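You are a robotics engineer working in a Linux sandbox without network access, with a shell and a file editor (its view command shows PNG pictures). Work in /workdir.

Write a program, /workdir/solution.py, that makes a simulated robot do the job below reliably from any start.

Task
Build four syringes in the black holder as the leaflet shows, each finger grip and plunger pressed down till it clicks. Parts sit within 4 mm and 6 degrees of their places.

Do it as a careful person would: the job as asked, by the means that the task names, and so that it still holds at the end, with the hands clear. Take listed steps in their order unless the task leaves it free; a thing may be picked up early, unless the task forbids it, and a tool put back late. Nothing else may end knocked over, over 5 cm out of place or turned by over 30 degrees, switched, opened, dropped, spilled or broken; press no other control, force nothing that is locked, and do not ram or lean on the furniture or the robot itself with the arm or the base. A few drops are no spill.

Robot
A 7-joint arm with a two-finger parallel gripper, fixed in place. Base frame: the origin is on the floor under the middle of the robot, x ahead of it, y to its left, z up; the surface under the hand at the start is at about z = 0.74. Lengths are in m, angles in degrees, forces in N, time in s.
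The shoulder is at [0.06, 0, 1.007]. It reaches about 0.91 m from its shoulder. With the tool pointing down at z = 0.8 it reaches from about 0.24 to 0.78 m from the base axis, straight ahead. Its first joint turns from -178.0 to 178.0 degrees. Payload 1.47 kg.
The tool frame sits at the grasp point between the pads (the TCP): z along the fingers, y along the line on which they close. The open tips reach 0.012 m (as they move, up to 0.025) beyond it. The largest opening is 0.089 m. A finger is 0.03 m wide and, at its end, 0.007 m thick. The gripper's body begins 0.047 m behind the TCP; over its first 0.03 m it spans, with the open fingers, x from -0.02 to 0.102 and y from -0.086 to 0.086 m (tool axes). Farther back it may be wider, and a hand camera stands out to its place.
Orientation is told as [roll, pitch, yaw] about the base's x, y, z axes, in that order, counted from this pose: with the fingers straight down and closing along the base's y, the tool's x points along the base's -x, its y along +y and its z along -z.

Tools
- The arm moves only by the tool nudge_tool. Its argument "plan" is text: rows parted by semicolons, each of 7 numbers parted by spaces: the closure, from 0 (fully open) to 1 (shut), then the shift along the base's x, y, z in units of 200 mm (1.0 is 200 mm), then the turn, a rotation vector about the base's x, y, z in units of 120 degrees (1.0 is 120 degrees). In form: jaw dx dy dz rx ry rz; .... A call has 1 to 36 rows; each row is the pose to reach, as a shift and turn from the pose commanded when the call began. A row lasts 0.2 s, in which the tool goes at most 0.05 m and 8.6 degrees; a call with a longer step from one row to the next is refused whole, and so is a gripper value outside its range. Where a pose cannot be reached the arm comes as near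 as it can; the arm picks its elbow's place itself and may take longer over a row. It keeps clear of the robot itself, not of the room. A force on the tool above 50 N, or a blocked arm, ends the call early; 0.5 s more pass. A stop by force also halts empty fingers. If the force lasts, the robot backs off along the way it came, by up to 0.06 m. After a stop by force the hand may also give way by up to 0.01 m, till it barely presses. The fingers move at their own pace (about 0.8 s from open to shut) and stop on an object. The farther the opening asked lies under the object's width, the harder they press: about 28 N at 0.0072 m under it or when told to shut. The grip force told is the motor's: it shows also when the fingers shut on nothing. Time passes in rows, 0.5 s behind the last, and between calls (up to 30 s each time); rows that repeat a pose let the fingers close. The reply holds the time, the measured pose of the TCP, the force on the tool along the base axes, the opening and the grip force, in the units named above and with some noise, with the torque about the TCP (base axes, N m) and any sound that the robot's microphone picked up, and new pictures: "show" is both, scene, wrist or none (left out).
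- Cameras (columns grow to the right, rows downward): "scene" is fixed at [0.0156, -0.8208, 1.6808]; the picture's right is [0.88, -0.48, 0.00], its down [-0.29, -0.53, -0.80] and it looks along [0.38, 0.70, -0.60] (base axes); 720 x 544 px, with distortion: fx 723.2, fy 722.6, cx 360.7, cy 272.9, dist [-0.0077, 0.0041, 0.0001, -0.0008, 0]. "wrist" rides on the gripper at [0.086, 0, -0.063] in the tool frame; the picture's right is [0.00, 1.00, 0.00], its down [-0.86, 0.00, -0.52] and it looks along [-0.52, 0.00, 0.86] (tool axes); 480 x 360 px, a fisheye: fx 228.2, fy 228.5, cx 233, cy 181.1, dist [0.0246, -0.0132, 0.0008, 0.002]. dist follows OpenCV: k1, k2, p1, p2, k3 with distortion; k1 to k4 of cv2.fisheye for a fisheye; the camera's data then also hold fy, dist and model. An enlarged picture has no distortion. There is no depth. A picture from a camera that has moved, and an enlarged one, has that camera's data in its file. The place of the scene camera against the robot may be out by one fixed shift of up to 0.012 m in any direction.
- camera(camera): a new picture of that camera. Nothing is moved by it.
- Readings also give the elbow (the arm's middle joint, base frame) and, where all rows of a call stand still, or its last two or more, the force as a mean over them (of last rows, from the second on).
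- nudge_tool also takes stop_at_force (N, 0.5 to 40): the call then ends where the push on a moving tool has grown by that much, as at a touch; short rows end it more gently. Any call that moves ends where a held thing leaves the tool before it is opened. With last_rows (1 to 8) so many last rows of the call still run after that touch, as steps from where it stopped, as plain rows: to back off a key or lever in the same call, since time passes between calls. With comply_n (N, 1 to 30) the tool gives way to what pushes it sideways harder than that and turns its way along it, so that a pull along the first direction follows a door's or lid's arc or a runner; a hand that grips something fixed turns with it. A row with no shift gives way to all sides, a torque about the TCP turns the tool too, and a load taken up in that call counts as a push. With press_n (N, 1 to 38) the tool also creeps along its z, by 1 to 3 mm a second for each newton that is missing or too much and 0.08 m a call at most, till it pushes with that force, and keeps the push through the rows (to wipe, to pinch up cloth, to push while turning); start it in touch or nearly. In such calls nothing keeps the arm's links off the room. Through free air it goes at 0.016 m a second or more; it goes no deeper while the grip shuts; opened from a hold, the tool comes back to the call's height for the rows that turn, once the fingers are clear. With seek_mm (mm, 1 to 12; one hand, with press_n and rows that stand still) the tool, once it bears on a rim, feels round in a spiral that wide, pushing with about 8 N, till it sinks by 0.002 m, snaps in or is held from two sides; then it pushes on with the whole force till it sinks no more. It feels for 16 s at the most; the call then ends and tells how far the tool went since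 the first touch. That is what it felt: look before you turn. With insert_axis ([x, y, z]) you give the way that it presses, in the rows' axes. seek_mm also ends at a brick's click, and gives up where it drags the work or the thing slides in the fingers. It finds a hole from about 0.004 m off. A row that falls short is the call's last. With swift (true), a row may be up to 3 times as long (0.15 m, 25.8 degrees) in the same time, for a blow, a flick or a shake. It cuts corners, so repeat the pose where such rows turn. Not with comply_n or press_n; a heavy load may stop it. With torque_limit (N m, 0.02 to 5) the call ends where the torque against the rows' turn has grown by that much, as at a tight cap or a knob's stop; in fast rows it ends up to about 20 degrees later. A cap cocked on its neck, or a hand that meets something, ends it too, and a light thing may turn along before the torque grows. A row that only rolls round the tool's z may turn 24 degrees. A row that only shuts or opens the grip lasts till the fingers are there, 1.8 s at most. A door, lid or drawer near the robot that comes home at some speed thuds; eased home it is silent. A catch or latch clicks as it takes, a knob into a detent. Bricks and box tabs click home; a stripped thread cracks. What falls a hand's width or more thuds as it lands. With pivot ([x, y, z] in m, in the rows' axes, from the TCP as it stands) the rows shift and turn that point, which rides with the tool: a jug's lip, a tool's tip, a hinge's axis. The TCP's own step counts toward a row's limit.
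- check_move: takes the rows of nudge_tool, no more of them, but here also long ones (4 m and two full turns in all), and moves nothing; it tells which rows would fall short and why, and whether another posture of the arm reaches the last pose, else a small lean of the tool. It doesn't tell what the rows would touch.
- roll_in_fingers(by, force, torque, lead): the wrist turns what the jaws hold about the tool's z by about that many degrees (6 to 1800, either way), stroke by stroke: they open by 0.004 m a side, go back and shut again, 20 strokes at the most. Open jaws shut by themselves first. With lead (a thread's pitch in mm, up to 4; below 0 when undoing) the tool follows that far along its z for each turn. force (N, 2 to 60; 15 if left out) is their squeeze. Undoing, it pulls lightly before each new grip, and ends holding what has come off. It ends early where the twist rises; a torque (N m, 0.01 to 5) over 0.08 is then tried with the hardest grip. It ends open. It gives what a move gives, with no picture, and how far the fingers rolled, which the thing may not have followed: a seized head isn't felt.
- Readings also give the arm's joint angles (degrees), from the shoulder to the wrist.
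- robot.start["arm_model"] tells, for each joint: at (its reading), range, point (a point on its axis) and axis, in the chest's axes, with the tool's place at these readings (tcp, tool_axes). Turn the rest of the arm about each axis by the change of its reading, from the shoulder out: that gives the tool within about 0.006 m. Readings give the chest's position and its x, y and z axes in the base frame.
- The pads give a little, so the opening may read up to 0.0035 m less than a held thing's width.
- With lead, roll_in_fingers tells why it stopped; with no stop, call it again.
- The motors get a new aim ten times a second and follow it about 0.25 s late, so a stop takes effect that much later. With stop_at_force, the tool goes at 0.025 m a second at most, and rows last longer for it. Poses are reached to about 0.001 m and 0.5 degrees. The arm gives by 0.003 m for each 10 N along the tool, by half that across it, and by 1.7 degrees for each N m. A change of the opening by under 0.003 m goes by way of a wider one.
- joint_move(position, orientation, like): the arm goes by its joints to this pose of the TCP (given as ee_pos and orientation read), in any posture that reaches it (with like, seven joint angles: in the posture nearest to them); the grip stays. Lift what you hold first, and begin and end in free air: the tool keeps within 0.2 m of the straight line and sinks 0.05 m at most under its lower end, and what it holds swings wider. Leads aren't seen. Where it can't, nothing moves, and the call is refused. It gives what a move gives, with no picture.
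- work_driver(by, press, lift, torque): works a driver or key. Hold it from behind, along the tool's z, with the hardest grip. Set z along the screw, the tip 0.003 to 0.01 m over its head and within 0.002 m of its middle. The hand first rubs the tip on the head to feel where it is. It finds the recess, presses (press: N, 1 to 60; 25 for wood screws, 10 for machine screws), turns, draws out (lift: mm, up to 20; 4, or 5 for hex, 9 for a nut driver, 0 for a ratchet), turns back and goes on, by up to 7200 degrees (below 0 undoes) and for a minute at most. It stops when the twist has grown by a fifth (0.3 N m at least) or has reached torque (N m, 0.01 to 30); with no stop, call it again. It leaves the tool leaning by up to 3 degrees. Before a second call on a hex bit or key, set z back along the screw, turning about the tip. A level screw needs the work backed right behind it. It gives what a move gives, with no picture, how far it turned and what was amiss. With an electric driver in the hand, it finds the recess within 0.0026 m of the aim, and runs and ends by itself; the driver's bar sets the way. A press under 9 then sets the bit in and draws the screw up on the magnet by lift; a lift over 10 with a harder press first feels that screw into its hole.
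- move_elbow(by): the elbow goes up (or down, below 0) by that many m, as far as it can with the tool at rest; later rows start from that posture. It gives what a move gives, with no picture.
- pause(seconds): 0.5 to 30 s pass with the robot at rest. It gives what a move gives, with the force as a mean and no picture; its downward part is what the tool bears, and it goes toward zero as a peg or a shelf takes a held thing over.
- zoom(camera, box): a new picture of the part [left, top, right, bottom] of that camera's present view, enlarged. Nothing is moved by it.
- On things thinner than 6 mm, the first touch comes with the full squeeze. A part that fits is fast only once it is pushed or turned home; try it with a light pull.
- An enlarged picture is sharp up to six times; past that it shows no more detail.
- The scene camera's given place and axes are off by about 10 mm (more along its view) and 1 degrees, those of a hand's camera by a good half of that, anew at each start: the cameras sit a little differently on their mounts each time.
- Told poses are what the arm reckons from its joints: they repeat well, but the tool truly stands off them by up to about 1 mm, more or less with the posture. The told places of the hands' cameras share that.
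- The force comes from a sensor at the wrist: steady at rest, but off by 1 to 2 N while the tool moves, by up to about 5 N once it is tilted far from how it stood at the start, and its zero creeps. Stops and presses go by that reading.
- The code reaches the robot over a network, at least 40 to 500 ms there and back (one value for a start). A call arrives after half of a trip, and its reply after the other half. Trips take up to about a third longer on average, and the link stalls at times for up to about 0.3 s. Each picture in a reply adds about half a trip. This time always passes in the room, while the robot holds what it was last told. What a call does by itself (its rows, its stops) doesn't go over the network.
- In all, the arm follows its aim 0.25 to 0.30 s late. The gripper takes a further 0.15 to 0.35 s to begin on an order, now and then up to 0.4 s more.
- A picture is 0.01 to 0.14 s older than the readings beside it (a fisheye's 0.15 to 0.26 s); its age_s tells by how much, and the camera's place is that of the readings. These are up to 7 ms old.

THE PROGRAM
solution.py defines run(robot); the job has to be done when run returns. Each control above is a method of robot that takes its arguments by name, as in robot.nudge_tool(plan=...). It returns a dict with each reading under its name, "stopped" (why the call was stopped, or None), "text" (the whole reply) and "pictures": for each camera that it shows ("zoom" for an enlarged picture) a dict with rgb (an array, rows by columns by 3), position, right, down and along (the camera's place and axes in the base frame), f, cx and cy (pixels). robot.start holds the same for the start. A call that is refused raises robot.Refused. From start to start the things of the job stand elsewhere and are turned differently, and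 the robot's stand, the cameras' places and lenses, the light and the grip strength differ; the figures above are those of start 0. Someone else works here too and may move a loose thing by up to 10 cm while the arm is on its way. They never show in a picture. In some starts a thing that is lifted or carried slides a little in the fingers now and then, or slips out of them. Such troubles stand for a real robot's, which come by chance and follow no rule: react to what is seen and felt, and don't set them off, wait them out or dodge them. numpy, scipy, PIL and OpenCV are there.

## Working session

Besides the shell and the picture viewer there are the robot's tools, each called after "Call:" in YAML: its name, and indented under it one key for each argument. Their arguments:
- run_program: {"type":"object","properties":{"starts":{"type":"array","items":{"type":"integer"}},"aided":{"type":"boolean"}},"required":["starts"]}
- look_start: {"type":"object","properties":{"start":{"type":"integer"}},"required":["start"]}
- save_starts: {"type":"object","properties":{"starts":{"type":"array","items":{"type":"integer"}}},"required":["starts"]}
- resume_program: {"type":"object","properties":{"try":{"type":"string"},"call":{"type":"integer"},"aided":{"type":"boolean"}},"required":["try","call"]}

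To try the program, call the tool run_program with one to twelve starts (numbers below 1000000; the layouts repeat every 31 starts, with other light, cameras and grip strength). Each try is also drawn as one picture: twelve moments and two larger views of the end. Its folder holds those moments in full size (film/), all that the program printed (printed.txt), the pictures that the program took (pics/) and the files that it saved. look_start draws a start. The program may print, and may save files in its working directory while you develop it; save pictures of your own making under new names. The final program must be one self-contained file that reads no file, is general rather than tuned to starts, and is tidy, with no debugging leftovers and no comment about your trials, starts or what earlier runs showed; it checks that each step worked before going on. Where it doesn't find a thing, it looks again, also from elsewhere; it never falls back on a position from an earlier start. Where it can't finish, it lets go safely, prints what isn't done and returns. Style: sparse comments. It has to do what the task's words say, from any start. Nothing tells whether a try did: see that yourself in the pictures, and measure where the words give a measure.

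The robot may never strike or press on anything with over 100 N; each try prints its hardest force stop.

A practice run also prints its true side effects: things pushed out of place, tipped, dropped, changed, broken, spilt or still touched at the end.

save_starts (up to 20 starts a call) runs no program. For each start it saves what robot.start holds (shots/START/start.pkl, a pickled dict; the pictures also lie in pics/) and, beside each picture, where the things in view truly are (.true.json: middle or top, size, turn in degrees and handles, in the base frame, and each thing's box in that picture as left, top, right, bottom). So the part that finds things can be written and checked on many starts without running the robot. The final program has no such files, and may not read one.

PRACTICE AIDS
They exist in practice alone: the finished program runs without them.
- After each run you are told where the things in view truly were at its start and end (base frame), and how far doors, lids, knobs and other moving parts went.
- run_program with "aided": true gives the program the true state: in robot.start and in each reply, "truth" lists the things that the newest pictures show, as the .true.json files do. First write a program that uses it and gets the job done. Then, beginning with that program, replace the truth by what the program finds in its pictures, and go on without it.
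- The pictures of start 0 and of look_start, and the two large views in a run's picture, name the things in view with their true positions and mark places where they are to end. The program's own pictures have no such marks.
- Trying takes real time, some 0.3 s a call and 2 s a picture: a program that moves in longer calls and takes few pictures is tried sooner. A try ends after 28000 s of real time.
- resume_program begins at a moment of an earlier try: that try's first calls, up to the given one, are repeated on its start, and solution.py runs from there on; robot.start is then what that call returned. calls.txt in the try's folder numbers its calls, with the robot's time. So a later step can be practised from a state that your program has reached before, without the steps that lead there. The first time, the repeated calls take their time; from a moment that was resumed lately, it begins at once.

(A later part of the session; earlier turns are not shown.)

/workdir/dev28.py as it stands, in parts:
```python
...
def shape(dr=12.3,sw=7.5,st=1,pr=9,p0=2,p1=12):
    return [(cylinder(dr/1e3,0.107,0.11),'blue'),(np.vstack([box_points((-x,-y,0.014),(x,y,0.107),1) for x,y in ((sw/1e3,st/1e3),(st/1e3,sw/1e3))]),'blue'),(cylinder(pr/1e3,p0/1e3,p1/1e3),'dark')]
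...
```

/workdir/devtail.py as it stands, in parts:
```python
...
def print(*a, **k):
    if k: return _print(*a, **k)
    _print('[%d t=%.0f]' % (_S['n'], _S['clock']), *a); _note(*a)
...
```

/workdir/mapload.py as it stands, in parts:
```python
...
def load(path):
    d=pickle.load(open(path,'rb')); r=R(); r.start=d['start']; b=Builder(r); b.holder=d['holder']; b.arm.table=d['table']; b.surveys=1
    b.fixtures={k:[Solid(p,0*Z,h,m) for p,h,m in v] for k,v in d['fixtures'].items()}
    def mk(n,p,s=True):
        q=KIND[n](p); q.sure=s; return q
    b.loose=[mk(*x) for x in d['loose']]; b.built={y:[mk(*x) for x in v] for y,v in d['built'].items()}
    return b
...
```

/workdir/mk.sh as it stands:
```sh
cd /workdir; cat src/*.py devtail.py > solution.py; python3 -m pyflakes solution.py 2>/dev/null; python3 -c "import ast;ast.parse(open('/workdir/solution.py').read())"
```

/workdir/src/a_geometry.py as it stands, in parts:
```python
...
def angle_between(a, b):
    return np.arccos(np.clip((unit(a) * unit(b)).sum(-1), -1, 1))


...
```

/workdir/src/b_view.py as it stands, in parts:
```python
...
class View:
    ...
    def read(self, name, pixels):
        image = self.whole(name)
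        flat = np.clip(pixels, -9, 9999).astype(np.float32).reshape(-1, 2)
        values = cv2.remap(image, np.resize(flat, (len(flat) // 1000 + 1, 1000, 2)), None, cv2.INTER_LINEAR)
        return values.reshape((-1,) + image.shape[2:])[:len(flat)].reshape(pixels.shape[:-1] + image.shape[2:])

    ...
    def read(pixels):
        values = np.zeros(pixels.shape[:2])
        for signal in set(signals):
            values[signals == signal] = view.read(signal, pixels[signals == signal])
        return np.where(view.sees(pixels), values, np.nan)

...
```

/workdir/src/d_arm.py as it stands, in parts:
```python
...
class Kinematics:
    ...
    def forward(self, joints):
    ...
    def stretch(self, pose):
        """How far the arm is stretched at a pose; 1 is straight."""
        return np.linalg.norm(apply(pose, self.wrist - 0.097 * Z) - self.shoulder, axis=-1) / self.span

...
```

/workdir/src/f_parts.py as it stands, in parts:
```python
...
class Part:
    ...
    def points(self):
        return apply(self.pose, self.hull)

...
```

```bash
cd /workdir && cat src/g_bench.py src/i_job.py
```

```text
# ---------------------------------------------------------------- knowing the bench

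# The last joint's angle, the pair of sockets, the slant, height and tilt of each look at the holder.
HOLDER_LOOKS = [(-135, 1, 35, 0.22, 0), (-90, 1, 45, 0.2, -20), (-45, 1, 10, 0.22, 15), (0, 1, 15, 0.22, 0),
                (45, -1, 25, 0.3, 0), (90, -1, 5, 0.24, 25), (135, -1, 35, 0.22, 0)]
# The camera's place and direction in the holder's frame, and whether a sharp picture is taken there.
STATIONS = [(-0.15, -0.02, -70, False), (-0.1, 0.42, -50, True), (-0.05, -0.1, 72, True),
            (-0.15, 0.16, 65, False), (-0.12, -0.36, 35, False)]


class Bench:
    """Finds the holder, the parts and what stands in the way."""

    def __init__(self, robot):
        self.arm = Mover(robot)
        self.holder = None
        self.fixtures = {}
        self.loose, self.lost = [], []
        self.sockets, self.built = list(SOCKETS), {y: [] for y in SOCKETS}
        self.surveys = 0

    def seat_of(self, kind, socket, spin=np.pi / 2):
        return self.holder @ frame((0, socket, kind.seat), turn(spin * Z))

    def mind(self, but=(), more=()):
        """Has the arm keep clear of everything but the given parts, and of some more solids."""
        parts = self.loose + [part for stack in self.built.values() for part in stack]
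        self.arm.solids = [solid for solids in (*self.fixtures.values(), more) for solid in solids]
        self.arm.solids += [solid for part in parts if part not in but for solid in part.solids()]

    def loose_of(self, kind):
        return [part for part in self.loose if isinstance(part, kind)]

    def missing(self, kind):
        return sum(len(self.built[y]) <= KINDS.index(kind) for y in self.sockets)

    def spot_holder(self):
        arm, views = self.arm, [self.arm.view(self.arm.lens)]
        for look in ((0.6, -1.0), (-0.5, 1.0), (-1.1, 0.4), (0, 1.3), (0, -1.3), (1.2, -0.3)):
            bearing, yaw = look + RNG.uniform(-0.15, 0.15, 2)
            arm.travel(frame(arm.kinematics.shoulder + turn(bearing * Z) @ (0.33, 0, 0.08), upright(yaw)))
            views.append(arm.picture())
            if len(views) > 2:
                holder, score = find_holder(views[-4:], arm.table)
                if score > 0.32 - 0.02 * len(views):
                    return holder
        raise Trouble("the holder is not in sight")

    def calibrate(self):
        """Measures the holder and, by it, how the camera sits on the hand."""
        arm, holder, views = self.arm, self.spot_holder(), []
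        walls = [Solid(holder, (0.57, 0, 0.5), (0.1, 1, 0.5), 0.01), Solid(holder, (0, 0.78, 0.5), (1, 0.1, 0.5), 0.01)]
        self.fixtures = dict(walls=walls, leaflet=[Solid(holder, (0.34, 0, 0.14), (0.17, 0.32, 0.14), 0)])
        self.mind()
        if abs(arm.joints[2]) > 0.4:
            arm.unwind()
        sign = 1 if arm.joints[6] < 0 else -1
        for roll, side, slant, height, tilt in HOLDER_LOOKS:
            pair = HOLDER_SHAPE[2:] if sign * side > 0 else HOLDER_SHAPE[:2]
            points = apply(holder, np.vstack([points for points, _ in pair]))
            azimuth = heading(points.mean(0) - arm.kinematics.shoulder) - sign * np.radians(roll) - np.pi
            pose = viewpoint(points.mean(0), azimuth, np.radians(slant), height, np.radians(tilt))
            pose = arm.raised(pose, arm.body())
            if arm.possible(pose, arm.body()):
                arm.travel(pose)
                views.append(arm.close_up(points, 0.02))
        if len(views) < 3:
            raise Trouble("the holder is out of reach")
        holder, share = fit_outline(views, HOLDER_SHAPE, holder, np.array([0.03, 0.03, 0.002, 0.002, 0.002, 0.1]),
                                    (0.03, 0.012, 0.003, 0.003, 0.0015, 0.001, 0.001), [0.006] * 3 + [0.01] * 4)
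        if share < 0.6:
            arm.mount[:] = 0
            raise Trouble("the holder does not look as it should")
        self.holder, arm.table = frame(holder[:3, 3], turn(heading(holder[:3, 0]) * Z)), holder[2, 3]
        self.fixtures["holder"] = [Solid(self.holder, PLATE / 2 * Z, (0.036, 0.187, PLATE / 2), 0.001)] + [
            Solid(self.holder, (0, y, SOCKET_TOP / 2), (SOCKET_R, SOCKET_TOP / 2), 0.002) for y in SOCKETS]

    def note_furniture(self, views):
        for pose, _ in find_leaflet(views, self.holder):
            board = pose @ frame(axes=axes_along(LEAFLET_LEAN))
            self.fixtures["leaflet"] = [Solid(board, (0.1, 0, 0.15), (0.1, 0.21, 0.15), 0.006)]
        for pose, _ in find_stand(views, self.holder):
            self.fixtures["stand"] = [Solid(pose, 0.004 * Z, (0.034, 0.106, 0.004), 0.003),
                                      Solid(pose, 0.0275 * Z, (0.022, 0.099, 0.0275), 0.003)]
        self.fixtures["cases"] = [Solid(pose, 0.043 * Z, (0.07, 0.125, 0.043), 0.015)
                                  for pose, _ in find_cases(views, self.holder)]

    def note_parts(self, kind, views, sharp, wanted):
        """Adds what looks like parts of a kind; they are checked from close by before use."""
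        self.loose = [part for part in self.loose if part.sure or not isinstance(part, kind)]
        for view, part in itertools.product(views + sharp, self.placed(kind)):
            view.erase(kind.signal, apply(part.pose, part.hull * (1.15, 1.15, 1)))
        finds = [kind(pose) for pose, _ in kind.find(views, sharp, self.arm.table, wanted)]
        self.loose += [part for part in finds if not self.known(part)][:self.missing(kind) + 4]
        if kind is Plunger and "rack" not in self.fixtures:
            feet = [(*part.middle[:2], self.arm.table) for part in self.loose_of(kind)[:4] if part.pose[2, 2] > 0.98]
            self.fixtures["rack"] = [Solid(frame(foot), 0.0155 * Z, (0.043, 0.0155), 0.002) for foot in feet]

    def placed(self, kind):
        """The parts of a kind whose places are settled."""
        built = [part for stack in self.built.values() for part in stack if isinstance(part, kind)]
        return built + [part for part in self.loose_of(kind) if part.sure]

    def known(self, part):
        return any(other is not part and part.gap(other) < 0.018 for other in self.placed(type(part)))

    def on_table(self, places):
        x, y, _ = apply(np.linalg.inv(self.holder), places).T
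        in_front = self.fixtures["leaflet"][0].room(places) > -0.03
        in_reach = np.linalg.norm((places - self.arm.kinematics.shoulder)[:, :2], axis=1) < 0.93
        return (x > -0.38) & (x < 0.42) & (y > -0.55) & (y < 0.66) & in_front & in_reach

    def look_from(self, pose):
        self.mind()
        self.arm.travel(pose)
        self.arm.set_opening(MAX_OPEN)

    def survey(self, kinds):
        """Looks over the whole table, from other places each time."""
        arm, body, views, sharp = self.arm, hand_points(self.arm.width, MAX_OPEN), [], []
        wide = min(self.surveys, 1)
        region = apply(self.holder, grid(np.arange(-0.2 - 0.15 * wide, 0.26 + 0.1 * wide, 0.03),
                                         np.arange(-0.2 - 0.3 * wide, 0.54 + 0.1 * wide, 0.03), (0, 0.1)))
        self.mind()
        for x, y, azimuth, enlarged in STATIONS[::1 if arm.joints[6] < 0 else -1]:
            x, y, azimuth = (x, y, azimuth) + wide * RNG.uniform(-1, 1, 3) * (0.08, 0.1, 25)
            pose = viewpoint(apply(self.holder, (x, y, 0)), heading(self.holder[:3, 0]) + np.radians(azimuth), 0, 0.38)
            poses = [arm.drawn_in(pose, pull) for pull in np.arange(0, 0.21, 0.04)]
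            pose = next((pose for pose in poses if arm.possible(pose, body)), None)
            if pose is None:
                continue
            self.look_from(pose)
            if Barrel in kinds and (enlarged or wide):
                whole, fine = arm.panorama(region)
                sharp.append(fine)
            else:
                whole = arm.picture()
            views.append(whole)
        if not views:
            raise Trouble("the table cannot be looked over")
        self.surveys += 1
        self.note_furniture(views)
        for kind in kinds:
            self.note_parts(kind, views, sharp, self.on_table)

    def go_and_see(self, part, before=(), height=0.2, ignore=()):
        """Takes the camera to where it has a free view of a part, unlike the views before."""
        arm, body, target = self.arm, hand_points(self.arm.width, MAX_OPEN), part.middle
        self.mind([part, *ignore])
        tools = np.array([arm.raised(viewpoint(target, azimuth, slant, height), body)
                          for azimuth in np.radians(np.arange(0, 360, 24) + RNG.uniform(0, 24))
                          for slant in np.radians((32, 42, 54))])
        eyes, ends = apply(tools, LENS), part.points[::8, None]
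        sights = ends + np.linspace(0.15, 0.7, 8)[:, None] * (eyes[:, None, None] - ends)
        costs = 3 * (room(arm.solids, sights).min(2) < -0.002).mean(1) + 3 * np.linalg.norm(eyes - target, axis=1)
        costs += 0.1 * np.abs(arm.kinematics.roll(tools) - arm.joints[6])
        if isinstance(part, Rod):
            costs += 10 * np.maximum(np.abs(unit(eyes - target) @ part.pose[:3, 2]) - 0.78, 0)
        for view in before:
            costs += 3 * np.maximum(0.8 - angle_between(eyes - target, view.eye - target), 0)
        best = next(arm.options(tools, costs, body), None)
        if best is None:
            raise Trouble(f"a {part.name} cannot be seen from close by")
        self.look_from(tools[best])

    def inspect(self, part):
        """Makes sure of a part, or forgets it."""
        views = []
        try:
            while len(views) <= part.looks:
                self.go_and_see(part, views)
                views.append(self.arm.close_up(part.points, 0.02))
                if len(views) >= part.looks and part.fit(views, self.arm.table):
                    part.orient(views)
                    part.sure = not self.known(part)
                    break
        finally:
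            if not part.sure:
                self.loose.remove(part)
                self.lost += [part] * bool(part.failed)

    def confirm(self, socket):
        """Looks from where the hand is whether a socket's topmost part is there; gives the picture."""
        stack = self.built[socket]
        seat = self.seat_of(type(stack[-1]), socket)
        top = apply(seat, stack[-1].hull)
        points = np.vstack([top, stack[-1].points, apply(self.seat_of(Grip, socket), Grip.hull)])
        view = self.arm.close_up(points[points[:, 2] > self.arm.table + 0.08], 0.012)
        stack[-1].sure = all(part.fit_seated(view, self.arm.table, self.seat_of(type(part), socket))
                             for part in stack[:0:-1] or stack)
        return view

    def check(self, socket):
        """Makes sure of a socket's topmost part, or counts it as lost."""
        stack, views = self.built[socket], []
        while not stack[-1].sure and len(views) < 3:
            self.go_and_see(Grip(self.seat_of(Grip, socket)), views, 0.17, stack)
            views.append(self.confirm(socket))
        if not stack[-1].sure:
            self.lost.append(stack.pop())
            for part in stack:
                part.sure = False
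            raise Trouble(f"a {self.lost[-1].name} is not in its place")

    def look_around(self, lost):
        """Searches near the place where a part was last."""
        def near(places):
            return self.on_table(places) & (np.linalg.norm((places - lost.middle)[:, :2], axis=1) < 0.2)
        spot = Grip(frame((*lost.middle[:2], self.arm.table)))
        region = spot.middle + grid(*[np.linspace(-0.13, 0.13, 9)] * 2, (0, 0.1))
        views, sharp = [], []
        while len(views) < 2:
            self.go_and_see(spot, views, 0.3)
            whole, fine = self.arm.panorama(region, 100)
            views.append(whole)
            sharp.append(fine)
        self.note_parts(type(lost), sharp, sharp, near)


# ---------------------------------------------------------------- building

class Builder(Planner):
    def __init__(self, robot):
        super().__init__(robot)
        self.held = self.hold = None
        self.looked_over = False

    def gather(self, kind):
        """Makes sure of as many loose parts of a kind as are still needed."""
        for surveys in range(3):
            while True:
                parts = self.loose_of(kind)
                if sum(part.sure for part in parts) >= self.missing(kind):
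                    self.loose = [part for part in self.loose if part.sure or part not in parts]
                    self.lost = [part for part in self.lost if not isinstance(part, kind)]
                    return
                doubtful = [part for part in parts if not part.sure]
                if self.lost:
                    self.look_around(self.lost.pop())
                elif doubtful:
                    self.inspect(max(doubtful, key=lambda part: len(part.failed)))
                else:
                    break
            if parts and surveys:
                return
            self.survey([kind])
        raise Trouble(f"no {kind.name} is to be found")

    def carry(self, part, hold):
        self.held, self.hold = part, hold
        self.arm.load = np.zeros((0, 3)) if part is None else apply(hold.pose, part.hull)

    def holding(self):
        return self.held is not None and self.arm.width > 0.5 * self.hold.width

    def let_go(self, gape):
        self.arm.set_opening(gape)
        self.carry(None, None)
        self.arm.follow([backed(self.arm.aim, HOVER)], step=0.012)
        self.arm.rest()

    def look_again(self, part):
        before = part.points
        seen = part.fit([self.arm.close_up(before, 0.012)], self.arm.table)
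        if not seen or np.abs(part.points - before).max() > 0.006:
            part.sure = False
            raise Trouble(f"a {part.name} is not where it was")

    def grasp(self, part, hold):
        arm, grasp = self.arm, np.linalg.inv(hold.pose)
        part.failed.append(part.pose @ grasp)
        self.mind()
        arm.set_opening(hold.gape)
        arm.travel(backed(part.pose @ grasp, HOVER))
        self.look_again(part)
        try:
            arm.go([backed(part.pose @ grasp, HOVER - 0.01), part.pose @ grasp], step=0.005, stop_at_force=4)
            arm.rest()
            self.look_again(part)
            arm.go([part.pose @ grasp], step=0.002, stop_at_force=4)
            arm.set_opening(0)
            if not hold.width - 0.005 < arm.width < hold.width + 0.003:
                raise Trouble(f"the fingers missed a {part.name}")
        except Trouble:
            part.sure = False
            self.let_go(hold.gape)
            raise
        self.carry(part, hold)
        part.failed.clear()

    def pick(self, part, hold):
        self.grasp(part, hold)
        self.loose.remove(part)
        self.mind()
        self.arm.go([shifted(self.arm.aim, 0.005 * Z)], step=0.003, stop_at_force=8)
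        if isinstance(part, Rod) and abs(part.pose[2, 2]) < 0.5:
            self.arm.draw_out()

    def tool_for(self, pose, shift):
        return shifted(pose, shift) @ np.linalg.inv(self.hold.pose)

    def height_over(self, goal):
        return (self.arm.pose @ self.hold.pose - goal)[2, 3]

    def measure(self, also=()):
        """Measures how the part sits in the fingers; gives the picture."""
        arm, part = self.arm, self.held
        part.pose = arm.pose @ self.hold.pose
        view = arm.close_up(np.vstack([part.points, *also]), 0.012 if also else 0.025)
        if isinstance(part, Plunger):
            view.mask = "filled"
        pinch = arm.pose @ frame(0.014 * Z)
        swings = np.radians([(0, swing, 0) for swing in (-24, -16, -8, 8, 16, 24)] + [(-9, 0, 0), (9, 0, 0)])
        if not part.fit([view], None, pinch @ frame(axes=turn(swings)) @ np.linalg.inv(pinch) @ part.pose):
            raise Trouble(f"the {part.name} is hard to make out in the fingers")
        self.carry(part, self.hold._replace(pose=np.linalg.inv(arm.pose) @ part.pose))
        return view

    def mouth(self, socket, view):
        """How far the opening that takes the next part lies off its socket's axis."""
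        for part in self.built[socket][-1:]:
            part.sure = part.fit_seated(view, self.arm.table, self.seat_of(type(part), socket))
            if not part.sure:
                raise Trouble(f"a {part.name} is not to be seen in its place")
            top = apply(part.pose, part.hull[:, 2].max() * Z)
            return (top - apply(self.holder, socket * Y)) * (1, 1, 0)
        return 0 * Z

    def press_to(self, tools, force, step=0.0015):
        """Goes slowly through poses or to a touch; tells whether it touched."""
        stopped = self.arm.follow(tools, step=step, stop_at_force=force)
        if stopped and "force" not in stopped:
            raise Trouble(stopped)
        return bool(stopped)

    def caught(self, goal):
        return self.height_over(goal) < self.held.entry - self.held.play

    def push_home(self, goal, off):
        """Lowers the held part till it is home or stuck; tells whether it is caught in its seat."""
        part, clicks = self.held, self.arm.clicks
        if isinstance(part, Rod):
            ways = [off + (part.entry - 0.012) * Z, 0.004 * Z]
            ways = [self.tool_for(goal, way) for way in ways if way[2] < self.height_over(goal)]
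            if ways and self.press_to(ways, 5, 0.004) and not self.caught(goal):
                return False
            off = 0 * Z
        for force in (4, 7, 11):
            touched = self.press_to([self.tool_for(goal, off - 0.007 * Z)], force)
            if self.arm.clicks > clicks or (isinstance(part, Barrel) and touched and self.height_over(goal) < 0.003):
                return True
            if not self.caught(goal):
                if isinstance(part, Grip):
                    self.arm.seek()
                break
        return self.arm.clicks > clicks or self.caught(goal)

    def leave(self, socket, clicks):
        """Lets go of the part in a socket and looks how it sits."""
        part = self.held
        part.pose = self.arm.pose @ self.hold.pose
        if part not in self.built[socket]:
            self.built[socket].append(part)
        self.built[socket][-1].sure = False
        self.let_go(self.hold.width + 0.01)
        part.clicked |= self.arm.clicks > clicks
        self.confirm(socket)

    def seat(self, socket, goal):
        arm, part = self.arm, self.held
        part.failed.append(goal)
        self.mind()
        arm.travel(self.perch(part, self.hold, goal))
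        below = [apply(goal, circle(0.025, part.entry + z, 8)) for z in (0, -0.02) if self.built[socket]]
        off = self.mouth(socket, self.measure(below))
        clicks = arm.clicks
        try:
            arm.go([self.tool_for(goal, off + (part.entry + z) * Z) for z in (0.012, 0.004)], step=0.012)
            if not self.push_home(goal, off):
                self.press_to([shifted(arm.aim, (part.entry + 0.008 - self.height_over(goal)) * Z)], 10, 0.004)
                if arm.clicks == clicks:
                    raise Trouble(f"a {part.name} did not go in")
                self.press_to([self.tool_for(goal, -0.002 * Z)], 3)
        except Trouble:
            arm.rest()
            if self.holding() and arm.clicks == clicks and not self.caught(goal):
                raise
        part.failed.clear()
        self.leave(socket, clicks)

    def astray(self, socket):
        """How far a socket's finger grip is off its place, and by how much it is turned."""
        pose, seat = self.built[socket][1].pose, self.seat_of(Grip, socket)
        return np.linalg.norm((pose - seat)[:2, 3]), abs(wrap(2 * (heading(pose[:3, 0]) - heading(seat[:3, 0])))) / 2

    def amiss(self, socket, slack=0.6):
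        """The parts in a socket that have not clicked or sit askew."""
        stack = self.built[socket]
        askew = len(stack) > 1 and np.any(np.array(self.astray(socket)) > slack * np.array([0.004, np.radians(5.5)]))
        return [part for part in stack[:0:-1] if not part.clicked or (askew and part is stack[1])]

    def correct(self, socket, part):
        """Takes hold of a part in its socket, sets it straight and presses it home."""
        arm, kind = self.arm, type(part)
        part.corrections += 1
        hold = next(self.picks(part, self.built[socket]), None)
        if hold is None:
            raise Trouble(f"a {part.name} in the holder cannot be reached")
        self.built[socket][-1].sure = False
        self.grasp(part, hold)
        clicks = arm.clicks
        try:
            seats = [self.seat_of(kind, socket, spin) for spin in kind.spins]
            goal = max(seats, key=lambda seat: seat[:3, 0] @ part.pose[:3, 0])
            self.press_to([self.tool_for(goal, max(0.0005, self.height_over(goal)) * Z)], 8)
            if not part.clicked:
                self.push_home(goal, 0 * Z)
        finally:
            self.leave(socket, clicks)

    def set_aside(self):
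        """Puts the held part down on a clear stretch of the table, if it can, where it is easy to take."""
        arm, part, places = self.arm, self.held, []
        for pose in itertools.islice(self.free_places(part, self.hold), 25):
            places.append(pose)
            if not self.open_sockets(type(part)) or self.handy(type(part)(pose)):
                places = [pose]
                break
        if not places:
            raise Trouble(f"there is no room to put a {part.name} down")
        self.mind()
        arm.travel(self.tool_for(places[0], 0.03 * Z))
        with contextlib.suppress(Trouble):
            self.measure()
        self.press_to([self.tool_for(places[0], 0.006 * Z)], 4, 0.005)
        self.press_to([self.tool_for(places[0], -0.004 * Z)], 3)
        self.loose.append(type(part)(arm.pose @ self.hold.pose))
        self.loose[-1].failed.append(arm.pose)
        self.let_go(self.hold.width + 0.02)

    def put_down_here(self):
        self.press_to([shifted(self.arm.aim, (self.arm.table - self.arm.aim[2, 3]) * Z)], 3, 0.005)
        self.let_go(self.hold.width + 0.02)

    def take(self, kind):
        """Picks up a part of a kind, but first whatever barrels in the holder would hem in."""
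        self.gather(kind)
        parts = sorted(self.loose_of(kind), key=lambda part: (len(part.failed), -round(part.pose[2, 2])))
        early = parts + self.loose_of(Grip) if kind is Barrel else []
        early = [part for part in early if len(part.failed) < 2 and self.cramped(part)]
        choice = self.choose(early) or self.choose(parts)
        if choice is None:
            for part in parts:
                part.sure = False
            raise Trouble(f"no {kind.name} can be reached")
        if choice[0].sure:
            self.pick(*choice)
        else:
            self.inspect(choice[0])

    def next_step(self):
        """The thing to do next, or None when all is done."""
        if self.holder is None:
            return self.calibrate
        if not self.surveys:
            return partial(self.survey, KINDS)
        kind = next((kind for kind in KINDS if self.missing(kind)), None)
        if self.held is not None:
            wanted = type(self.held) is kind and len(self.held.failed) < 4 and self.held.seatable(self.hold)
            plan = wanted and self.plan_seat(self.held, self.hold)
            return partial(self.seat, *plan) if plan else self.set_aside
        for socket in self.sockets:
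            if self.built[socket] and not self.built[socket][-1].sure:
                return partial(self.check, socket)
            for part in self.amiss(socket):
                if part.corrections < 3:
                    return partial(self.correct, socket, part)
        if kind is not None:
            return partial(self.take, kind)
        return None if self.looked_over else self.look_over

    def look_over(self):
        self.looked_over = True
        for socket in self.sockets:
            self.built[socket][-1].sure = False

    def recover(self):
        self.arm.rest()
        if self.held is not None and not self.holding():
            self.held.pose = self.arm.pose @ self.hold.pose
            self.lost.append(self.held)
            self.carry(None, None)

    def attempt(self, step):
        """Does a step; tells whether it went well."""
        try:
            step()
        except (Trouble, self.arm.robot.Refused) as trouble:
            print(f"Setback: {trouble}.")
            self.recover()
            return False
        return True

    def build(self):
        """Works step by step; after many setbacks it leaves the least advanced syringe and goes on with the rest."""
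        setbacks = collections.Counter()
        for _ in range(MAX_STEPS):
            step = self.next_step()
            if step is None or not self.sockets:
                break
            stage = sum(map(self.missing, KINDS))
            setbacks[stage] += not self.attempt(step)
            if setbacks[stage] > MAX_SETBACKS:
                self.sockets.remove(min(self.sockets, key=lambda y: len(self.built[y])))
        for step in (self.set_aside, self.set_aside, self.put_down_here):
            if self.held is not None:
                self.attempt(step)
        self.mind()
        self.attempt(self.arm.unwind)

    def report(self):
        gaps = collections.Counter(kind.name for stack in self.built.values() for kind in KINDS[len(stack):])
        faults = [f"{count} x {name} not fitted" for name, count in gaps.items()]
        faults += [f"a {part.name} is not properly seated" for socket in SOCKETS for part in self.amiss(socket, 1)]
        print("Not done: " + "; ".join(faults) + "." if faults else "All four syringes are built.")


def run(robot):
    builder = Builder(robot)
    builder.build()
    builder.report()
```

```bash
cd /workdir && sh mk.sh && awk '{printf "%s:%s%s ", $1, substr($4,1,1), $5}' runs/046_start328/calls.txt | fold -w 200
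```

```text
1:n 2:n 3:p 4:c 5:n 6:n 7:p 8:c 9:n 10:p 11:z 12:n 13:p 14:z 15:n 16:p 17:z 18:n 19:p 20:z 21:n 22:p 23:z 24:n 25:p 26:z 27:n 28:p 29:z 30:n 31:n 32:j 33:n 34:p 35:n 36:c 37:n 38:p 39:c 40:z 41:z 42:z
 43:z 44:z 45:z 46:z 47:z 48:z 49:n 50:n 51:p 52:c 53:z 54:z 55:z 56:z 57:z 58:z 59:z 60:z 61:n 62:p 63:c 64:n 65:p 66:c 67:n 68:p 69:z 70:n 71:p 72:z 73:n 74:p 75:z 76:n 77:n 78:p 79:z 80:n 81:p 82:z
 83:n 84:p 85:z 86:n 87:p 88:z 89:n 90:p 91:z 92:n 93:n 94:n 95:p 96:z 97:n 98:p 99:z 100:n 101:n 102:n 103:n 104:n 105:p 106:z 107:n 108:n 109:n 110:n 111:n 112:p 113:z 114:n 115:n 116:n 117:p 118:z 
119:n 120:p 121:z 122:n 123:n 124:n 125:n 126:n 127:p 128:z 129:n 130:n 131:n 132:n 133:n 134:p 135:z 136:n 137:n 138:n 139:p 140:z 141:n 142:p 143:z 144:n 145:n 146:n 147:n 148:n 149:n 150:p 151:z 15
2:n 153:n 154:n 155:n 156:n 157:p 158:z 159:n 160:p 161:n 162:z 163:n 164:n 165:n 166:p 167:n 168:n 169:p 170:z 171:n 172:p 173:z 174:n 175:n 176:n 177:n 178:n 179:p 180:z 181:n 182:n 183:n 184:n 185:
n 186:p 187:z 188:n 189:p 190:n 191:z 192:n 193:p 194:z 195:n 196:p 197:z 198:n 199:p 200:z 201:n 202:p 203:z 204:n 205:n 206:n 207:p 208:z 209:n 210:p 211:z 212:n 213:n 214:n 215:n 216:p 217:z 218:n 
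219:n 220:n 221:n 222:p 223:z 224:n 225:n 226:n 227:n 228:p 229:z 230:n 231:p 232:z 233:n 234:n 235:n 236:n 237:p 238:z 239:n 240:n 241:n 242:n 243:p 244:z 245:n 246:n 247:n 248:p 249:z 250:n 251:p 25
2:z 253:n 254:n 255:n 256:n 257:p 258:z 259:n 260:n 261:n 262:n 263:p 264:z 265:n 266:n 267:n 268:p 269:z 270:n 271:p 272:z 273:n 274:n 275:n 276:n 277:p 278:z 279:n 280:n 281:n 282:n 283:p 284:z 285:
n 286:p 287:n 288:z 289:n 290:p 291:z 292:n 293:p 294:z 295:n 296:p 297:z 298:n 299:n 300:n 301:p 302:z 303:n 304:p 305:z 306:n 307:n 308:n 309:n 310:p 311:z 312:n 313:n 314:n 315:n 316:n 317:p 318:z 
319:n 320:n 321:n 322:p 323:z 324:n 325:p 326:z 327:n 328:n 329:n 330:n 331:p 332:z 333:n 334:n 335:n 336:n 337:n 338:p 339:z 340:n 341:n 342:n 343:p 344:z 345:n 346:p 347:z 348:n 349:n 350:n 351:n 35
2:p 353:z 354:n 355:n 356:n 357:n 358:n 359:p 360:z 361:n 362:n 363:n 364:p 365:z 366:n 367:p 368:z 369:n 370:n 371:n 372:n 373:p 374:z 375:n 376:n 377:n 378:n 379:n 380:p 381:z 382:n 383:p 384:n 385:
z 386:n 387:p 388:z 389:n 390:p 391:z 392:n 393:p 394:z 395:n 396:j 
```

Call:
run_program:
  starts: [328]
  aided: false

```text
start 328: the program ran to its end; ended at 757 s after 397 calls; force stops 0; side effects: none; picture: runs/047_start328/film.png
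truly, at the start (base frame, m): glass barrel middle [0.481, 0.169, 0.793], turned 171.0 degrees; glass barrel middle [0.553, 0.068, 0.759], turned -83.0 degrees; glass barrel middle [0.702, 0.071, 0.793], turned -24.0 degrees; glass barrel middle [0.615, 0.261, 0.76], turned 60.0 degrees; finger grip middle [0.508, -0.023, 0.745], turned 25.0 degrees; plunger middle [0.653, -0.252, 0.807], turned -74.0 degrees; finger grip middle [0.407, -0.018, 0.745], turned -163.0 degrees; plunger middle [0.666, -0.3, 0.807], turned -54.0 degrees; finger grip middle [0.452, 0.167, 0.745], turned 106.0 degrees; plunger middle [0.68, -0.348, 0.807], turned -34.0 degrees; finger grip middle [0.54, -0.255, 0.745], turned 126.0 degrees; plunger middle [0.694, -0.396, 0.807], turned -14.0 degrees; plunger stand middle [0.673, -0.324, 0.755], turned 16.0 degrees
truly, at the end (base frame, m): glass barrel middle [0.588, -0.152, 0.801], turned 4.0 degrees; glass barrel middle [0.588, 0.103, 0.801], turned -166.0 degrees; glass barrel middle [0.588, -0.087, 0.801], turned -54.0 degrees; glass barrel middle [0.588, 0.168, 0.801], turned -153.0 degrees; finger grip middle [0.588, -0.087, 0.855], turned 89.0 degrees; plunger middle [0.588, -0.087, 0.83], turned -179.0 degrees; finger grip middle [0.588, 0.103, 0.855], turned 90.0 degrees; plunger middle [0.588, 0.103, 0.83], turned 36.0 degrees; finger grip middle [0.588, 0.168, 0.855], turned -87.0 degrees; plunger middle [0.588, -0.152, 0.83], turned 11.0 degrees; finger grip middle [0.588, -0.152, 0.855], turned -91.0 degrees; plunger middle [0.588, 0.168, 0.83], turned 15.0 degrees; barrel stand middle [0.676, 0.259, 0.767], turned -1.0 degrees
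[397 t=757] All four syringes are built.
[397 t=757] real 848 cpu 42 pics 103 MB 288
```

```bash
cd /workdir && sed -n 158,172p runs/046_start328/calls.txt; cat > solution.py <<'EOF'
import cv2, numpy as np
def run(robot):
    print(robot.start["text"][:1500])
    for cam in ("scene", "wrist"):
        r = robot.camera(camera=cam)
        cv2.imwrite(f"my_{cam}.png", np.asarray(r["pictures"][cam]["rgb"])[..., ::-1])
    print(robot.start["arm_model"]["range"])
EOF
```

```text
158 305.2 s zoom
159 309.6 s nudge_tool
160 310.8 s pause
161 312.8 s nudge_tool
162 312.9 s zoom
163 315.3 s nudge_tool
164 319.8 s nudge_tool
165 321.8 s nudge_tool
166 323.1 s pause
167 325.9 s nudge_tool
168 328.3 s nudge_tool
169 329.5 s pause
170 329.7 s zoom
171 333.2 s nudge_tool
172 334.3 s pause
```

Call:
resume_program:
  try: "046_start328"
  call: 165

```text
start 328: the program ran to its end; ended at 323 s after 2 calls; force stops 0; side effects: none; picture: runs/048_start328/film.png
truly, at the start (base frame, m): glass barrel middle [0.481, 0.169, 0.793], turned 171.0 degrees; glass barrel middle [0.553, 0.068, 0.759], turned -83.0 degrees; glass barrel middle [0.702, 0.071, 0.793], turned -24.0 degrees; glass barrel middle [0.615, 0.261, 0.76], turned 60.0 degrees; finger grip middle [0.508, -0.023, 0.745], turned 25.0 degrees; plunger middle [0.653, -0.252, 0.807], turned -74.0 degrees; finger grip middle [0.407, -0.018, 0.745], turned -163.0 degrees; plunger middle [0.666, -0.3, 0.807], turned -54.0 degrees; finger grip middle [0.452, 0.167, 0.745], turned 106.0 degrees; plunger middle [0.68, -0.348, 0.807], turned -34.0 degrees; finger grip middle [0.54, -0.255, 0.745], turned 126.0 degrees; plunger middle [0.694, -0.396, 0.807], turned -14.0 degrees; plunger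 stand middle [0.673, -0.324, 0.755], turned 16.0 degrees
truly, at the end (base frame, m): glass barrel middle [0.588, -0.087, 0.801], turned 96.0 degrees; glass barrel middle [0.553, 0.068, 0.759], turned -83.0 degrees; glass barrel middle [0.588, -0.152, 0.801], turned -81.0 degrees; glass barrel middle [0.588, 0.168, 0.801], turned 60.0 degrees; finger grip middle [0.508, -0.023, 0.745], turned 25.0 degrees; plunger middle [0.653, -0.252, 0.807], turned -74.0 degrees; finger grip middle [0.407, -0.018, 0.745], turned -163.0 degrees; plunger middle [0.666, -0.3, 0.807], turned -54.0 degrees; finger grip middle [0.452, 0.167, 0.745], turned 106.0 degrees; plunger middle [0.68, -0.348, 0.807], turned -34.0 degrees; finger grip middle [0.54, -0.255, 0.745], turned 126.0 degrees; plunger middle [0.694, -0.396, 0.807], turned -14.0 degrees; barrel stand middle [0.676, 0.259, 0.767], turned -1.0 degrees; leaflet middle [0.88, 0.041, 0.873], turned -99.0 degrees
clock: 321.8
ee_pos: [0.4562, 0.0583, 0.884]
orientation: [0.0, 48.4, -174.2]
wrist_force: [-0.1, 1.1, 0.0]
torque: [-0.1, 0.0, -0.1]
width: 0.052
grasp_force: 0.0
joint angles: [-33.2, -11.8, 40.7, 174.6, -7.7, -34.4, 12.8]
elbow: [0.0611, 0.04, 1.3021]
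joints allow a turn about the tool's z of: [180.0, -20.0]
chest position: [0.0001, 0.0002, 1.0071]
chest axes: [[1.0, 0.0, -0.0001], [0.0, 1.0, -0.0001], [0.0001, 0.0001, 1.0]]
stops so far: 1
stopped in row 4: the arm was blocked (arm near the robot's body); the commanded pose is now the measured one
[[-175.0, 175.0], [-116.0, 118.0], [-175.0, 175.0], [-3.0, 181.0], [-175.0, 175.0], [-95.0, 178.0], [-175.0, 175.0]]
```

```bash
cd /workdir && cp final_c.py solution.py; ls runs/048_start328; python3 -c "
import cv2,numpy as np
a=cv2.imread('runs/048_start328/my_scene.png');b=cv2.imread('runs/048_start328/my_wrist.png')
b=cv2.resize(b,(int(b.shape[1]*a.shape[0]/b.shape[0]),a.shape[0]))
cv2.imwrite('v/blk.png',np.hstack([a,b]))"; python3 - <<'EOF'
import glob,re
import numpy as np
# joint 4 and 6 extremes over all logged runs of the recent versions
rows=[]
for f in sorted(glob.glob('/workdir/runs/0[2-4]*/calls.log')):
    q=[]
    for l in open(f):
        if l.startswith('##'): continue
        m=re.findall(r'\[(-?[\d.]+(?:, -?[\d.]+){6})\]',l)
        if m: q.append([float(x) for x in m[-1].split(',')])
    if q:
        q=np.array(q); rows.append((f.split('/')[-2],q[:,3].max(),q[:,5].min(),q[:,1].min(), (q[:,3]>160).sum()))
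for r in sorted(rows,key=lambda r:-r[1])[:25]: print(r)
print(len(rows))
EOF
```

```text
calls.txt
film
film.png
my_scene.png
my_wrist.png
pics
printed.txt
solution.py
('021_start136', np.float64(181.1), np.float64(-24.7), np.float64(-74.1), np.int64(8))
('028_start166', np.float64(179.9), np.float64(24.1), np.float64(-60.1), np.int64(12))
('030_start229', np.float64(178.0), np.float64(-19.3), np.float64(-51.6), np.int64(8))
('029_start204', np.float64(174.5), np.float64(-63.4), np.float64(-29.0), np.int64(5))
('043_start297', np.float64(174.4), np.float64(-65.4), np.float64(-49.7), np.int64(11))
('030_start235', np.float64(174.2), np.float64(-63.8), np.float64(-31.0), np.int64(4))
('047_start328', np.float64(174.0), np.float64(-63.6), np.float64(-28.9), np.int64(6))
('030_start266', np.float64(173.6), np.float64(-63.4), np.float64(-31.1), np.int64(3))
('028_start177', np.float64(172.5), np.float64(-3.5), np.float64(-55.3), np.int64(8))
('029_start192', np.float64(171.4), np.float64(-49.9), np.float64(-53.2), np.int64(7))
('032_start217', np.float64(170.4), np.float64(-0.2), np.float64(-49.6), np.int64(3))
('028_start173', np.float64(169.2), np.float64(-64.6), np.float64(-52.4), np.int64(3))
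('021_start127', np.float64(168.1), np.float64(21.0), np.float64(-48.9), np.int64(14))
('028_start158', np.float64(167.9), np.float64(21.7), np.float64(-45.1), np.int64(12))
('043_start319', np.float64(167.3), np.float64(-65.5), np.float64(-37.2), np.int64(3))
('027_start155', np.float64(166.3), np.float64(22.1), np.float64(-41.5), np.int64(7))
('027_start171', np.float64(165.0), np.float64(22.2), np.float64(-40.7), np.int64(7))
('030_start222', np.float64(165.0), np.float64(-45.5), np.float64(-55.1), np.int64(3))
('027_start163', np.float64(164.7), np.float64(21.5), np.float64(-35.5), np.int64(7))
('043_start307', np.float64(164.7), np.float64(20.4), np.float64(-34.3), np.int64(7))
('028_start167', np.float64(163.9), np.float64(24.5), np.float64(-47.1), np.int64(3))
('021_start128', np.float64(163.1), np.float64(21.2), np.float64(-32.0), np.int64(7))
('027_start159', np.float64(163.0), np.float64(21.2), np.float64(-31.7), np.int64(7))
('043_start303', np.float64(161.1), np.float64(-58.7), np.float64(-49.0), np.int64(2))
('028_start156', np.float64(160.4), np.float64(21.7), np.float64(-33.0), np.int64(5))
75
```

View /workdir/v/blk.png

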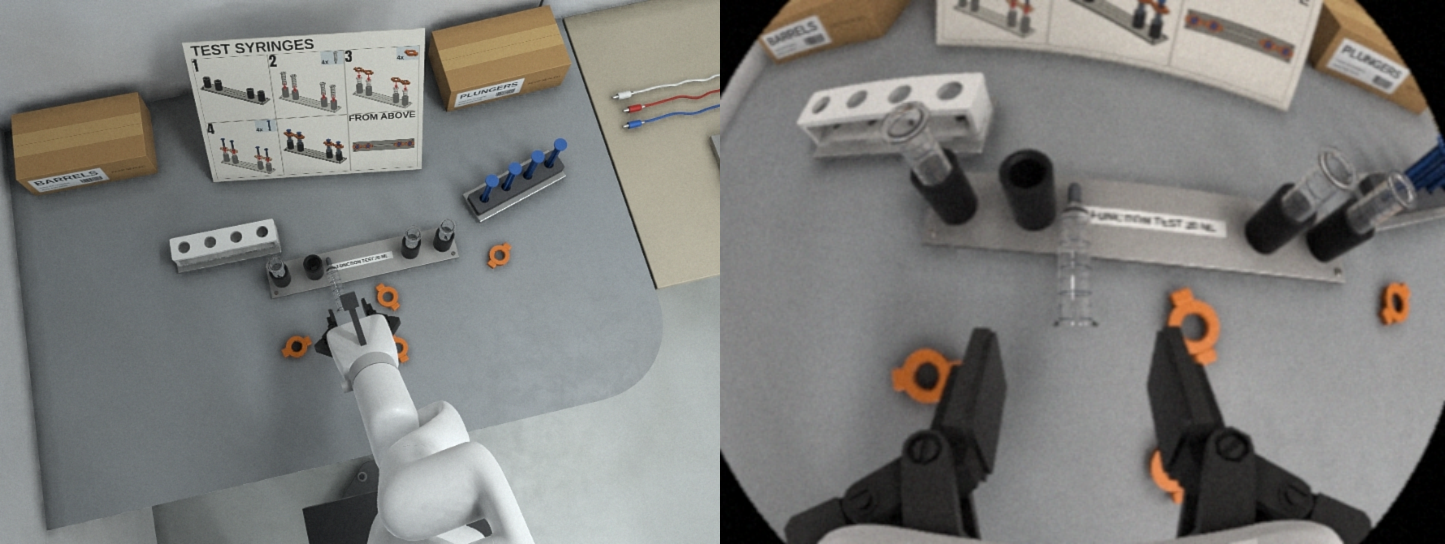

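```bash
cd /workdir && cat > dev70.py <<'EOF'
import glob,re,pickle
exec(open('mapload.py').read())
st=pickle.load(open('shots/0/start.pkl','rb')); K=Kinematics(st)
print('span',K.span,'wrist',K.wrist, K.points.round(3))
for q4 in (140,150,155,160,165,170,174):
    t,p,a=K.forward(np.radians([0,0,0,q4,0,0,0])); print(q4, np.linalg.norm(p[5]-p[1]).round(3), K.stretch(t).round(3))
for f in sorted(glob.glob('runs/0[2-4]*/calls.log')):
    if f.split('/')[1][:3] not in ('028','043','047','027'): continue
    L=open(f).read().splitlines(); out=[]
    for i,l in enumerate(L):
        if l.startswith('##') or not re.match(r'\d+ (nudge|joint)',l): continue
        m=re.findall(r'\[(-?[\d.]+(?:, -?[\d.]+){6})\]',l)
        if not m: continue
        q=np.array([float(x) for x in m[-1].split(',')])
        if q[3]>162:
            t,p,a=K.forward(np.radians(q)); nxt=next((x for x in L[i:] if x.startswith('##')),'')
            out.append('  %s q %s tcp %s lean %.0f str %.2f | %s'%(l.split()[0],q.round().astype(int),t[:3,3].round(2),np.degrees(angle_between(t[:3,2],-Z)),K.stretch(t),nxt[12:60]))
    if out: print(f); print('\n'.join(out[:5]))
EOF
python3 dev70.py
```

```text
span 0.7188264057451326 wrist [ 8.52438802e-05  8.54809849e-05 -1.49800519e-01] [[0.06  0.    1.007]
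 [0.06  0.    1.007]
 [0.067 0.005 1.3  ]
 [0.106 0.04  1.298]
 [0.371 0.269 1.276]
 [0.371 0.269 1.276]
 [0.429 0.319 1.179]]
140 0.342 0.572
150 0.293 0.507
155 0.268 0.473
160 0.242 0.438
165 0.217 0.403
170 0.191 0.367
174 0.17 0.338
runs/027_start155/calls.log
  268 q [ 59 -25 -41 164 -27  38 120] tcp [0.32 0.11 0.81] lean 0 str 0.40 | 3]   fit finger grip v[74] ok q=1.00/1.00 [0.321
  271 q [ 64 -10 -47 166 -20  22 115] tcp [0.32 0.11 0.76] lean 0 str 0.39 | 8]   fit finger grip v[75] ok q=0.99/0.99 [0.321
  274 q [ 64 -10 -47 166 -20  22 115] tcp [0.32 0.11 0.76] lean 0 str 0.39 | 0] PICKED finger grip swing -0.0 roll 0.0 at [ 0
  275 q [ 64 -10 -47 166 -20  22 115] tcp [0.32 0.11 0.76] lean 0 str 0.39 | 0] PICKED finger grip swing -0.0 roll 0.0 at [ 0
  276 q [ 63 -12 -46 166 -22  24 116] tcp [0.32 0.11 0.77] lean 0 str 0.39 | 4] unwound [ 24. -12.   1. 112.  -0.  79. -39.]
runs/027_start159/calls.log
  262 q [  4  -4  -8 163  -2  21 -90] tcp [ 0.36 -0.02  0.76] lean 0 str 0.42 | 2]   fit finger grip v[75] ok q=0.99/0.99 [ 0.36
  265 q [  4  -4  -8 163  -2  21 -90] tcp [ 0.36 -0.02  0.77] lean 0 str 0.42 | 6] PICKED finger grip swing -0.0 roll 0.0 at [ 0
  266 q [  4  -4  -8 163  -2  21 -90] tcp [ 0.36 -0.02  0.77] lean 0 str 0.42 | 6] PICKED finger grip swing -0.0 roll 0.0 at [ 0
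  267 q [  3  -5  -8 163  -2  23 -90] tcp [ 0.36 -0.02  0.77] lean 0 str 0.42 | 8]   fit finger grip v[76] ok q=0.96/0.96 [0.54 
runs/027_start163/calls.log
  212 q [-13 -20  27 163  15  35  20] tcp [0.35 0.06 0.82] lean 0 str 0.41 | 4]   fit finger grip v[65] ok q=0.95/0.95 [0.348
  215 q [-16  -7  30 165   9  22  24] tcp [0.35 0.06 0.77] lean 0 str 0.41 | 8]   fit finger grip v[66] ok q=0.97/0.97 [0.348
  218 q [-16  -7  30 165   9  22  24] tcp [0.35 0.06 0.77] lean 0 str 0.41 | 1] PICKED finger grip swing -0.0 roll 0.0 at [ 0
  219 q [-16  -7  30 165   9  22  24] tcp [0.35 0.06 0.77] lean 0 str 0.41 | 1] PICKED finger grip swing -0.0 roll 0.0 at [ 0
  220 q [-15  -8  29 165  10  23  23] tcp [0.35 0.06 0.77] lean 0 str 0.41 | 8]   fit finger grip v[67] ok q=0.76/0.78 [ 0.54
runs/027_start171/calls.log
  212 q [ -28  -24   44  163   28   38 -114] tcp [0.34 0.05 0.82] lean 0 str 0.41 | 9]   fit finger grip v[65] ok q=1.00/1.00 [0.344
  215 q [ -35  -10   51  165   20   22 -107] tcp [0.34 0.06 0.77] lean 0 str 0.40 | 4]   fit finger grip v[66] ok q=0.99/0.99 [0.344
  218 q [ -35  -10   51  165   20   22 -107] tcp [0.35 0.05 0.77] lean 0 str 0.40 | 7] PICKED finger grip swing -0.0 roll 0.0 at [ 0
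  219 q [ -35  -10   51  165   20   22 -107] tcp [0.35 0.05 0.77] lean 0 str 0.40 | 7] PICKED finger grip swing -0.0 roll 0.0 at [ 0
  220 q [ -34  -11   50  165   22   24 -108] tcp [0.34 0.05 0.77] lean 0 str 0.40 | 3]   fit finger grip v[67] ok q=0.97/0.97 [0.536
runs/028_start158/calls.log
  261 q [-51 -24  28 166  19  36  -6] tcp [ 0.31 -0.12  0.82] lean 0 str 0.39 | 7]   fit finger grip v[75] ok q=0.99/0.99 [ 0.30
  264 q [-54 -10  31 168  15  22  -4] tcp [ 0.31 -0.13  0.77] lean 0 str 0.38 | 2]   fit finger grip v[76] ok q=0.98/0.98 [ 0.30
  267 q [-54 -10  31 168  15  22  -4] tcp [ 0.31 -0.13  0.77] lean 0 str 0.38 | 6] PICKED finger grip swing -0.0 roll 0.0 at [ 0
  268 q [-54 -10  31 168  15  22  -4] tcp [ 0.31 -0.13  0.77] lean 0 str 0.38 | 6] PICKED finger grip swing -0.0 roll 0.0 at [ 0
  269 q [-53 -12  30 168  16  23  -5] tcp [ 0.31 -0.13  0.77] lean 0 str 0.38 | 3]   fit finger grip v[77] ok q=0.82/0.82 [ 0.53
runs/028_start166/calls.log
  191 q [ -30  -60   25  167   22   72 -104] tcp [ 0.27 -0.01  0.91] lean 0 str 0.36 | 2]   fit finger grip v[61] ok q=0.95/0.95 [ 0.26
  194 q [ -30  -60   25  167   22   72 -104] tcp [ 0.27 -0.01  0.91] lean 0 str 0.36 | 2]   fit finger grip v[62] ok q=0.99/0.99 [ 0.62
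  259 q [ -34  -51   18  163   16   68 -114] tcp [ 0.29 -0.06  0.92] lean 0 str 0.40 | 3]   fit finger grip v[74] ok q=1.00/1.00 [ 0.26
  260 q [ -29  -56   14  166   12   70 -125] tcp [ 0.27 -0.05  0.92] lean 0 str 0.37 | 3]   fit finger grip v[74] ok q=1.00/1.00 [ 0.26
  261 q [ -27  -42   19  178   19   44 -126] tcp [ 0.27 -0.05  0.82] lean 0 str 0.31 | 3]   fit finger grip v[74] ok q=1.00/1.00 [ 0.26
runs/028_start167/calls.log
  199 q [-44 -38  28 164 -38  42  99] tcp [ 0.32 -0.2   0.93] lean 43 str 0.40 | 0]   fit barrel v[61] ok q=0.81/0.81 [ 0.3216 -0
  200 q [-68 -14  49 163 -72  32 137] tcp [ 0.32 -0.2   0.81] lean 43 str 0.37 | 0]   fit barrel v[61] ok q=0.81/0.81 [ 0.3216 -0
runs/028_start173/calls.log
  163 q [-47 -29  38 169 -56 -30  54] tcp [0.46 0.06 0.93] lean 49 str 0.32 | 4]   fit barrel v[54] ok q=0.87/0.87 [0.5525 0.0
  164 q [-23  28  36 169  15 -64 -17] tcp [0.46 0.06 0.8 ] lean 49 str 0.30 | 4]   fit barrel v[54] ok q=0.87/0.87 [0.5525 0.0
runs/028_start177/calls.log
  190 q [-15 -55 -51 168   0  38 -71] tcp [ 0.31 -0.19  0.93] lean 42 str 0.38 | 3]   fit barrel v[59] ok q=0.85/0.85 [ 0.3935 -0
  191 q [  9 -42 -84 172   2  12 -91] tcp [ 0.3  -0.19  0.81] lean 42 str 0.35 | 3]   fit barrel v[59] ok q=0.85/0.85 [ 0.3935 -0
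  194 q [  35  -45 -104  170    5   -4  -94] tcp [ 0.34 -0.18  0.77] lean 43 str 0.37 | 9]   fit barrel v[60] ok q=0.86/0.86 [ 0.3929 -0
  197 q [  35  -43 -102  170    5   -2  -94] tcp [ 0.34 -0.19  0.77] lean 42 str 0.37 | 4] PICKED barrel swing 45.0 roll 0.0 at [69.6  0
  198 q [  35  -44 -102  170    5   -2  -94] tcp [ 0.34 -0.18  0.77] lean 42 str 0.37 | 4] PICKED barrel swing 45.0 roll 0.0 at [69.6  0
runs/043_start297/calls.log
  161 q [ -9 -24  12 174 -17 -20  17] tcp [0.45 0.06 0.93] lean 49 str 0.32 | 0]   fit barrel v[54] ok q=0.90/0.90 [0.5524 0.0
  162 q [-18  25  30 170  13 -62 -13] tcp [0.45 0.06 0.8 ] lean 49 str 0.30 | 0]   fit barrel v[54] ok q=0.90/0.90 [0.5524 0.0
  303 q [-24 -23  33 165  20  37   8] tcp [0.34 0.02 0.82] lean 0 str 0.40 | 4]   fit finger grip v[94] ok q=1.00/1.00 [0.340
  306 q [-28 -10  37 167  15  22  12] tcp [0.34 0.02 0.77] lean 0 str 0.39 | 9]   fit finger grip v[95] ok q=0.99/0.99 [0.340
  309 q [-28 -10  37 167  15  22  12] tcp [0.34 0.02 0.77] lean 0 str 0.39 | 2] PICKED finger grip swing -0.0 roll 0.0 at [ 0
runs/043_start307/calls.log
  217 q [ -2 -19  19 163  11  35  53] tcp [0.34 0.08 0.82] lean 0 str 0.42 | 6]   fit finger grip v[66] ok q=0.99/0.99 [0.343
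  220 q [ -5  -6  21 165   7  21  56] tcp [0.34 0.08 0.77] lean 0 str 0.41 | 1]   fit finger grip v[67] ok q=0.99/0.99 [0.343
  223 q [ -5  -6  21 165   7  21  56] tcp [0.34 0.08 0.77] lean 0 str 0.41 | 4] PICKED finger grip swing -0.0 roll 0.0 at [ 0
  224 q [ -5  -6  21 165   7  21  56] tcp [0.34 0.08 0.77] lean 0 str 0.41 | 4] PICKED finger grip swing -0.0 roll 0.0 at [ 0
  225 q [ -4  -8  21 165   7  23  56] tcp [0.34 0.08 0.77] lean 0 str 0.41 | 3]   fit finger grip v[68] ok q=0.98/0.98 [0.538
runs/043_start319/calls.log
  175 q [ 17  18   6 167  10 -66  -2] tcp [0.47 0.14 0.86] lean 60 str 0.31 | 5]   seated v56 q=0.50 [0.5388 0.152  0.8022] ti
runs/047_start328/calls.log
  139 q [ 15 -22   2 174  20 -21 -12] tcp [0.46 0.06 0.93] lean 49 str 0.32 | 4]   fit barrel v[49] ok q=0.87/0.87 [0.5528 0.0
  140 q [ 19  22  -8 170   2 -60   5] tcp [0.46 0.06 0.8 ] lean 49 str 0.30 | 4]   fit barrel v[49] ok q=0.87/0.87 [0.5528 0.0
```

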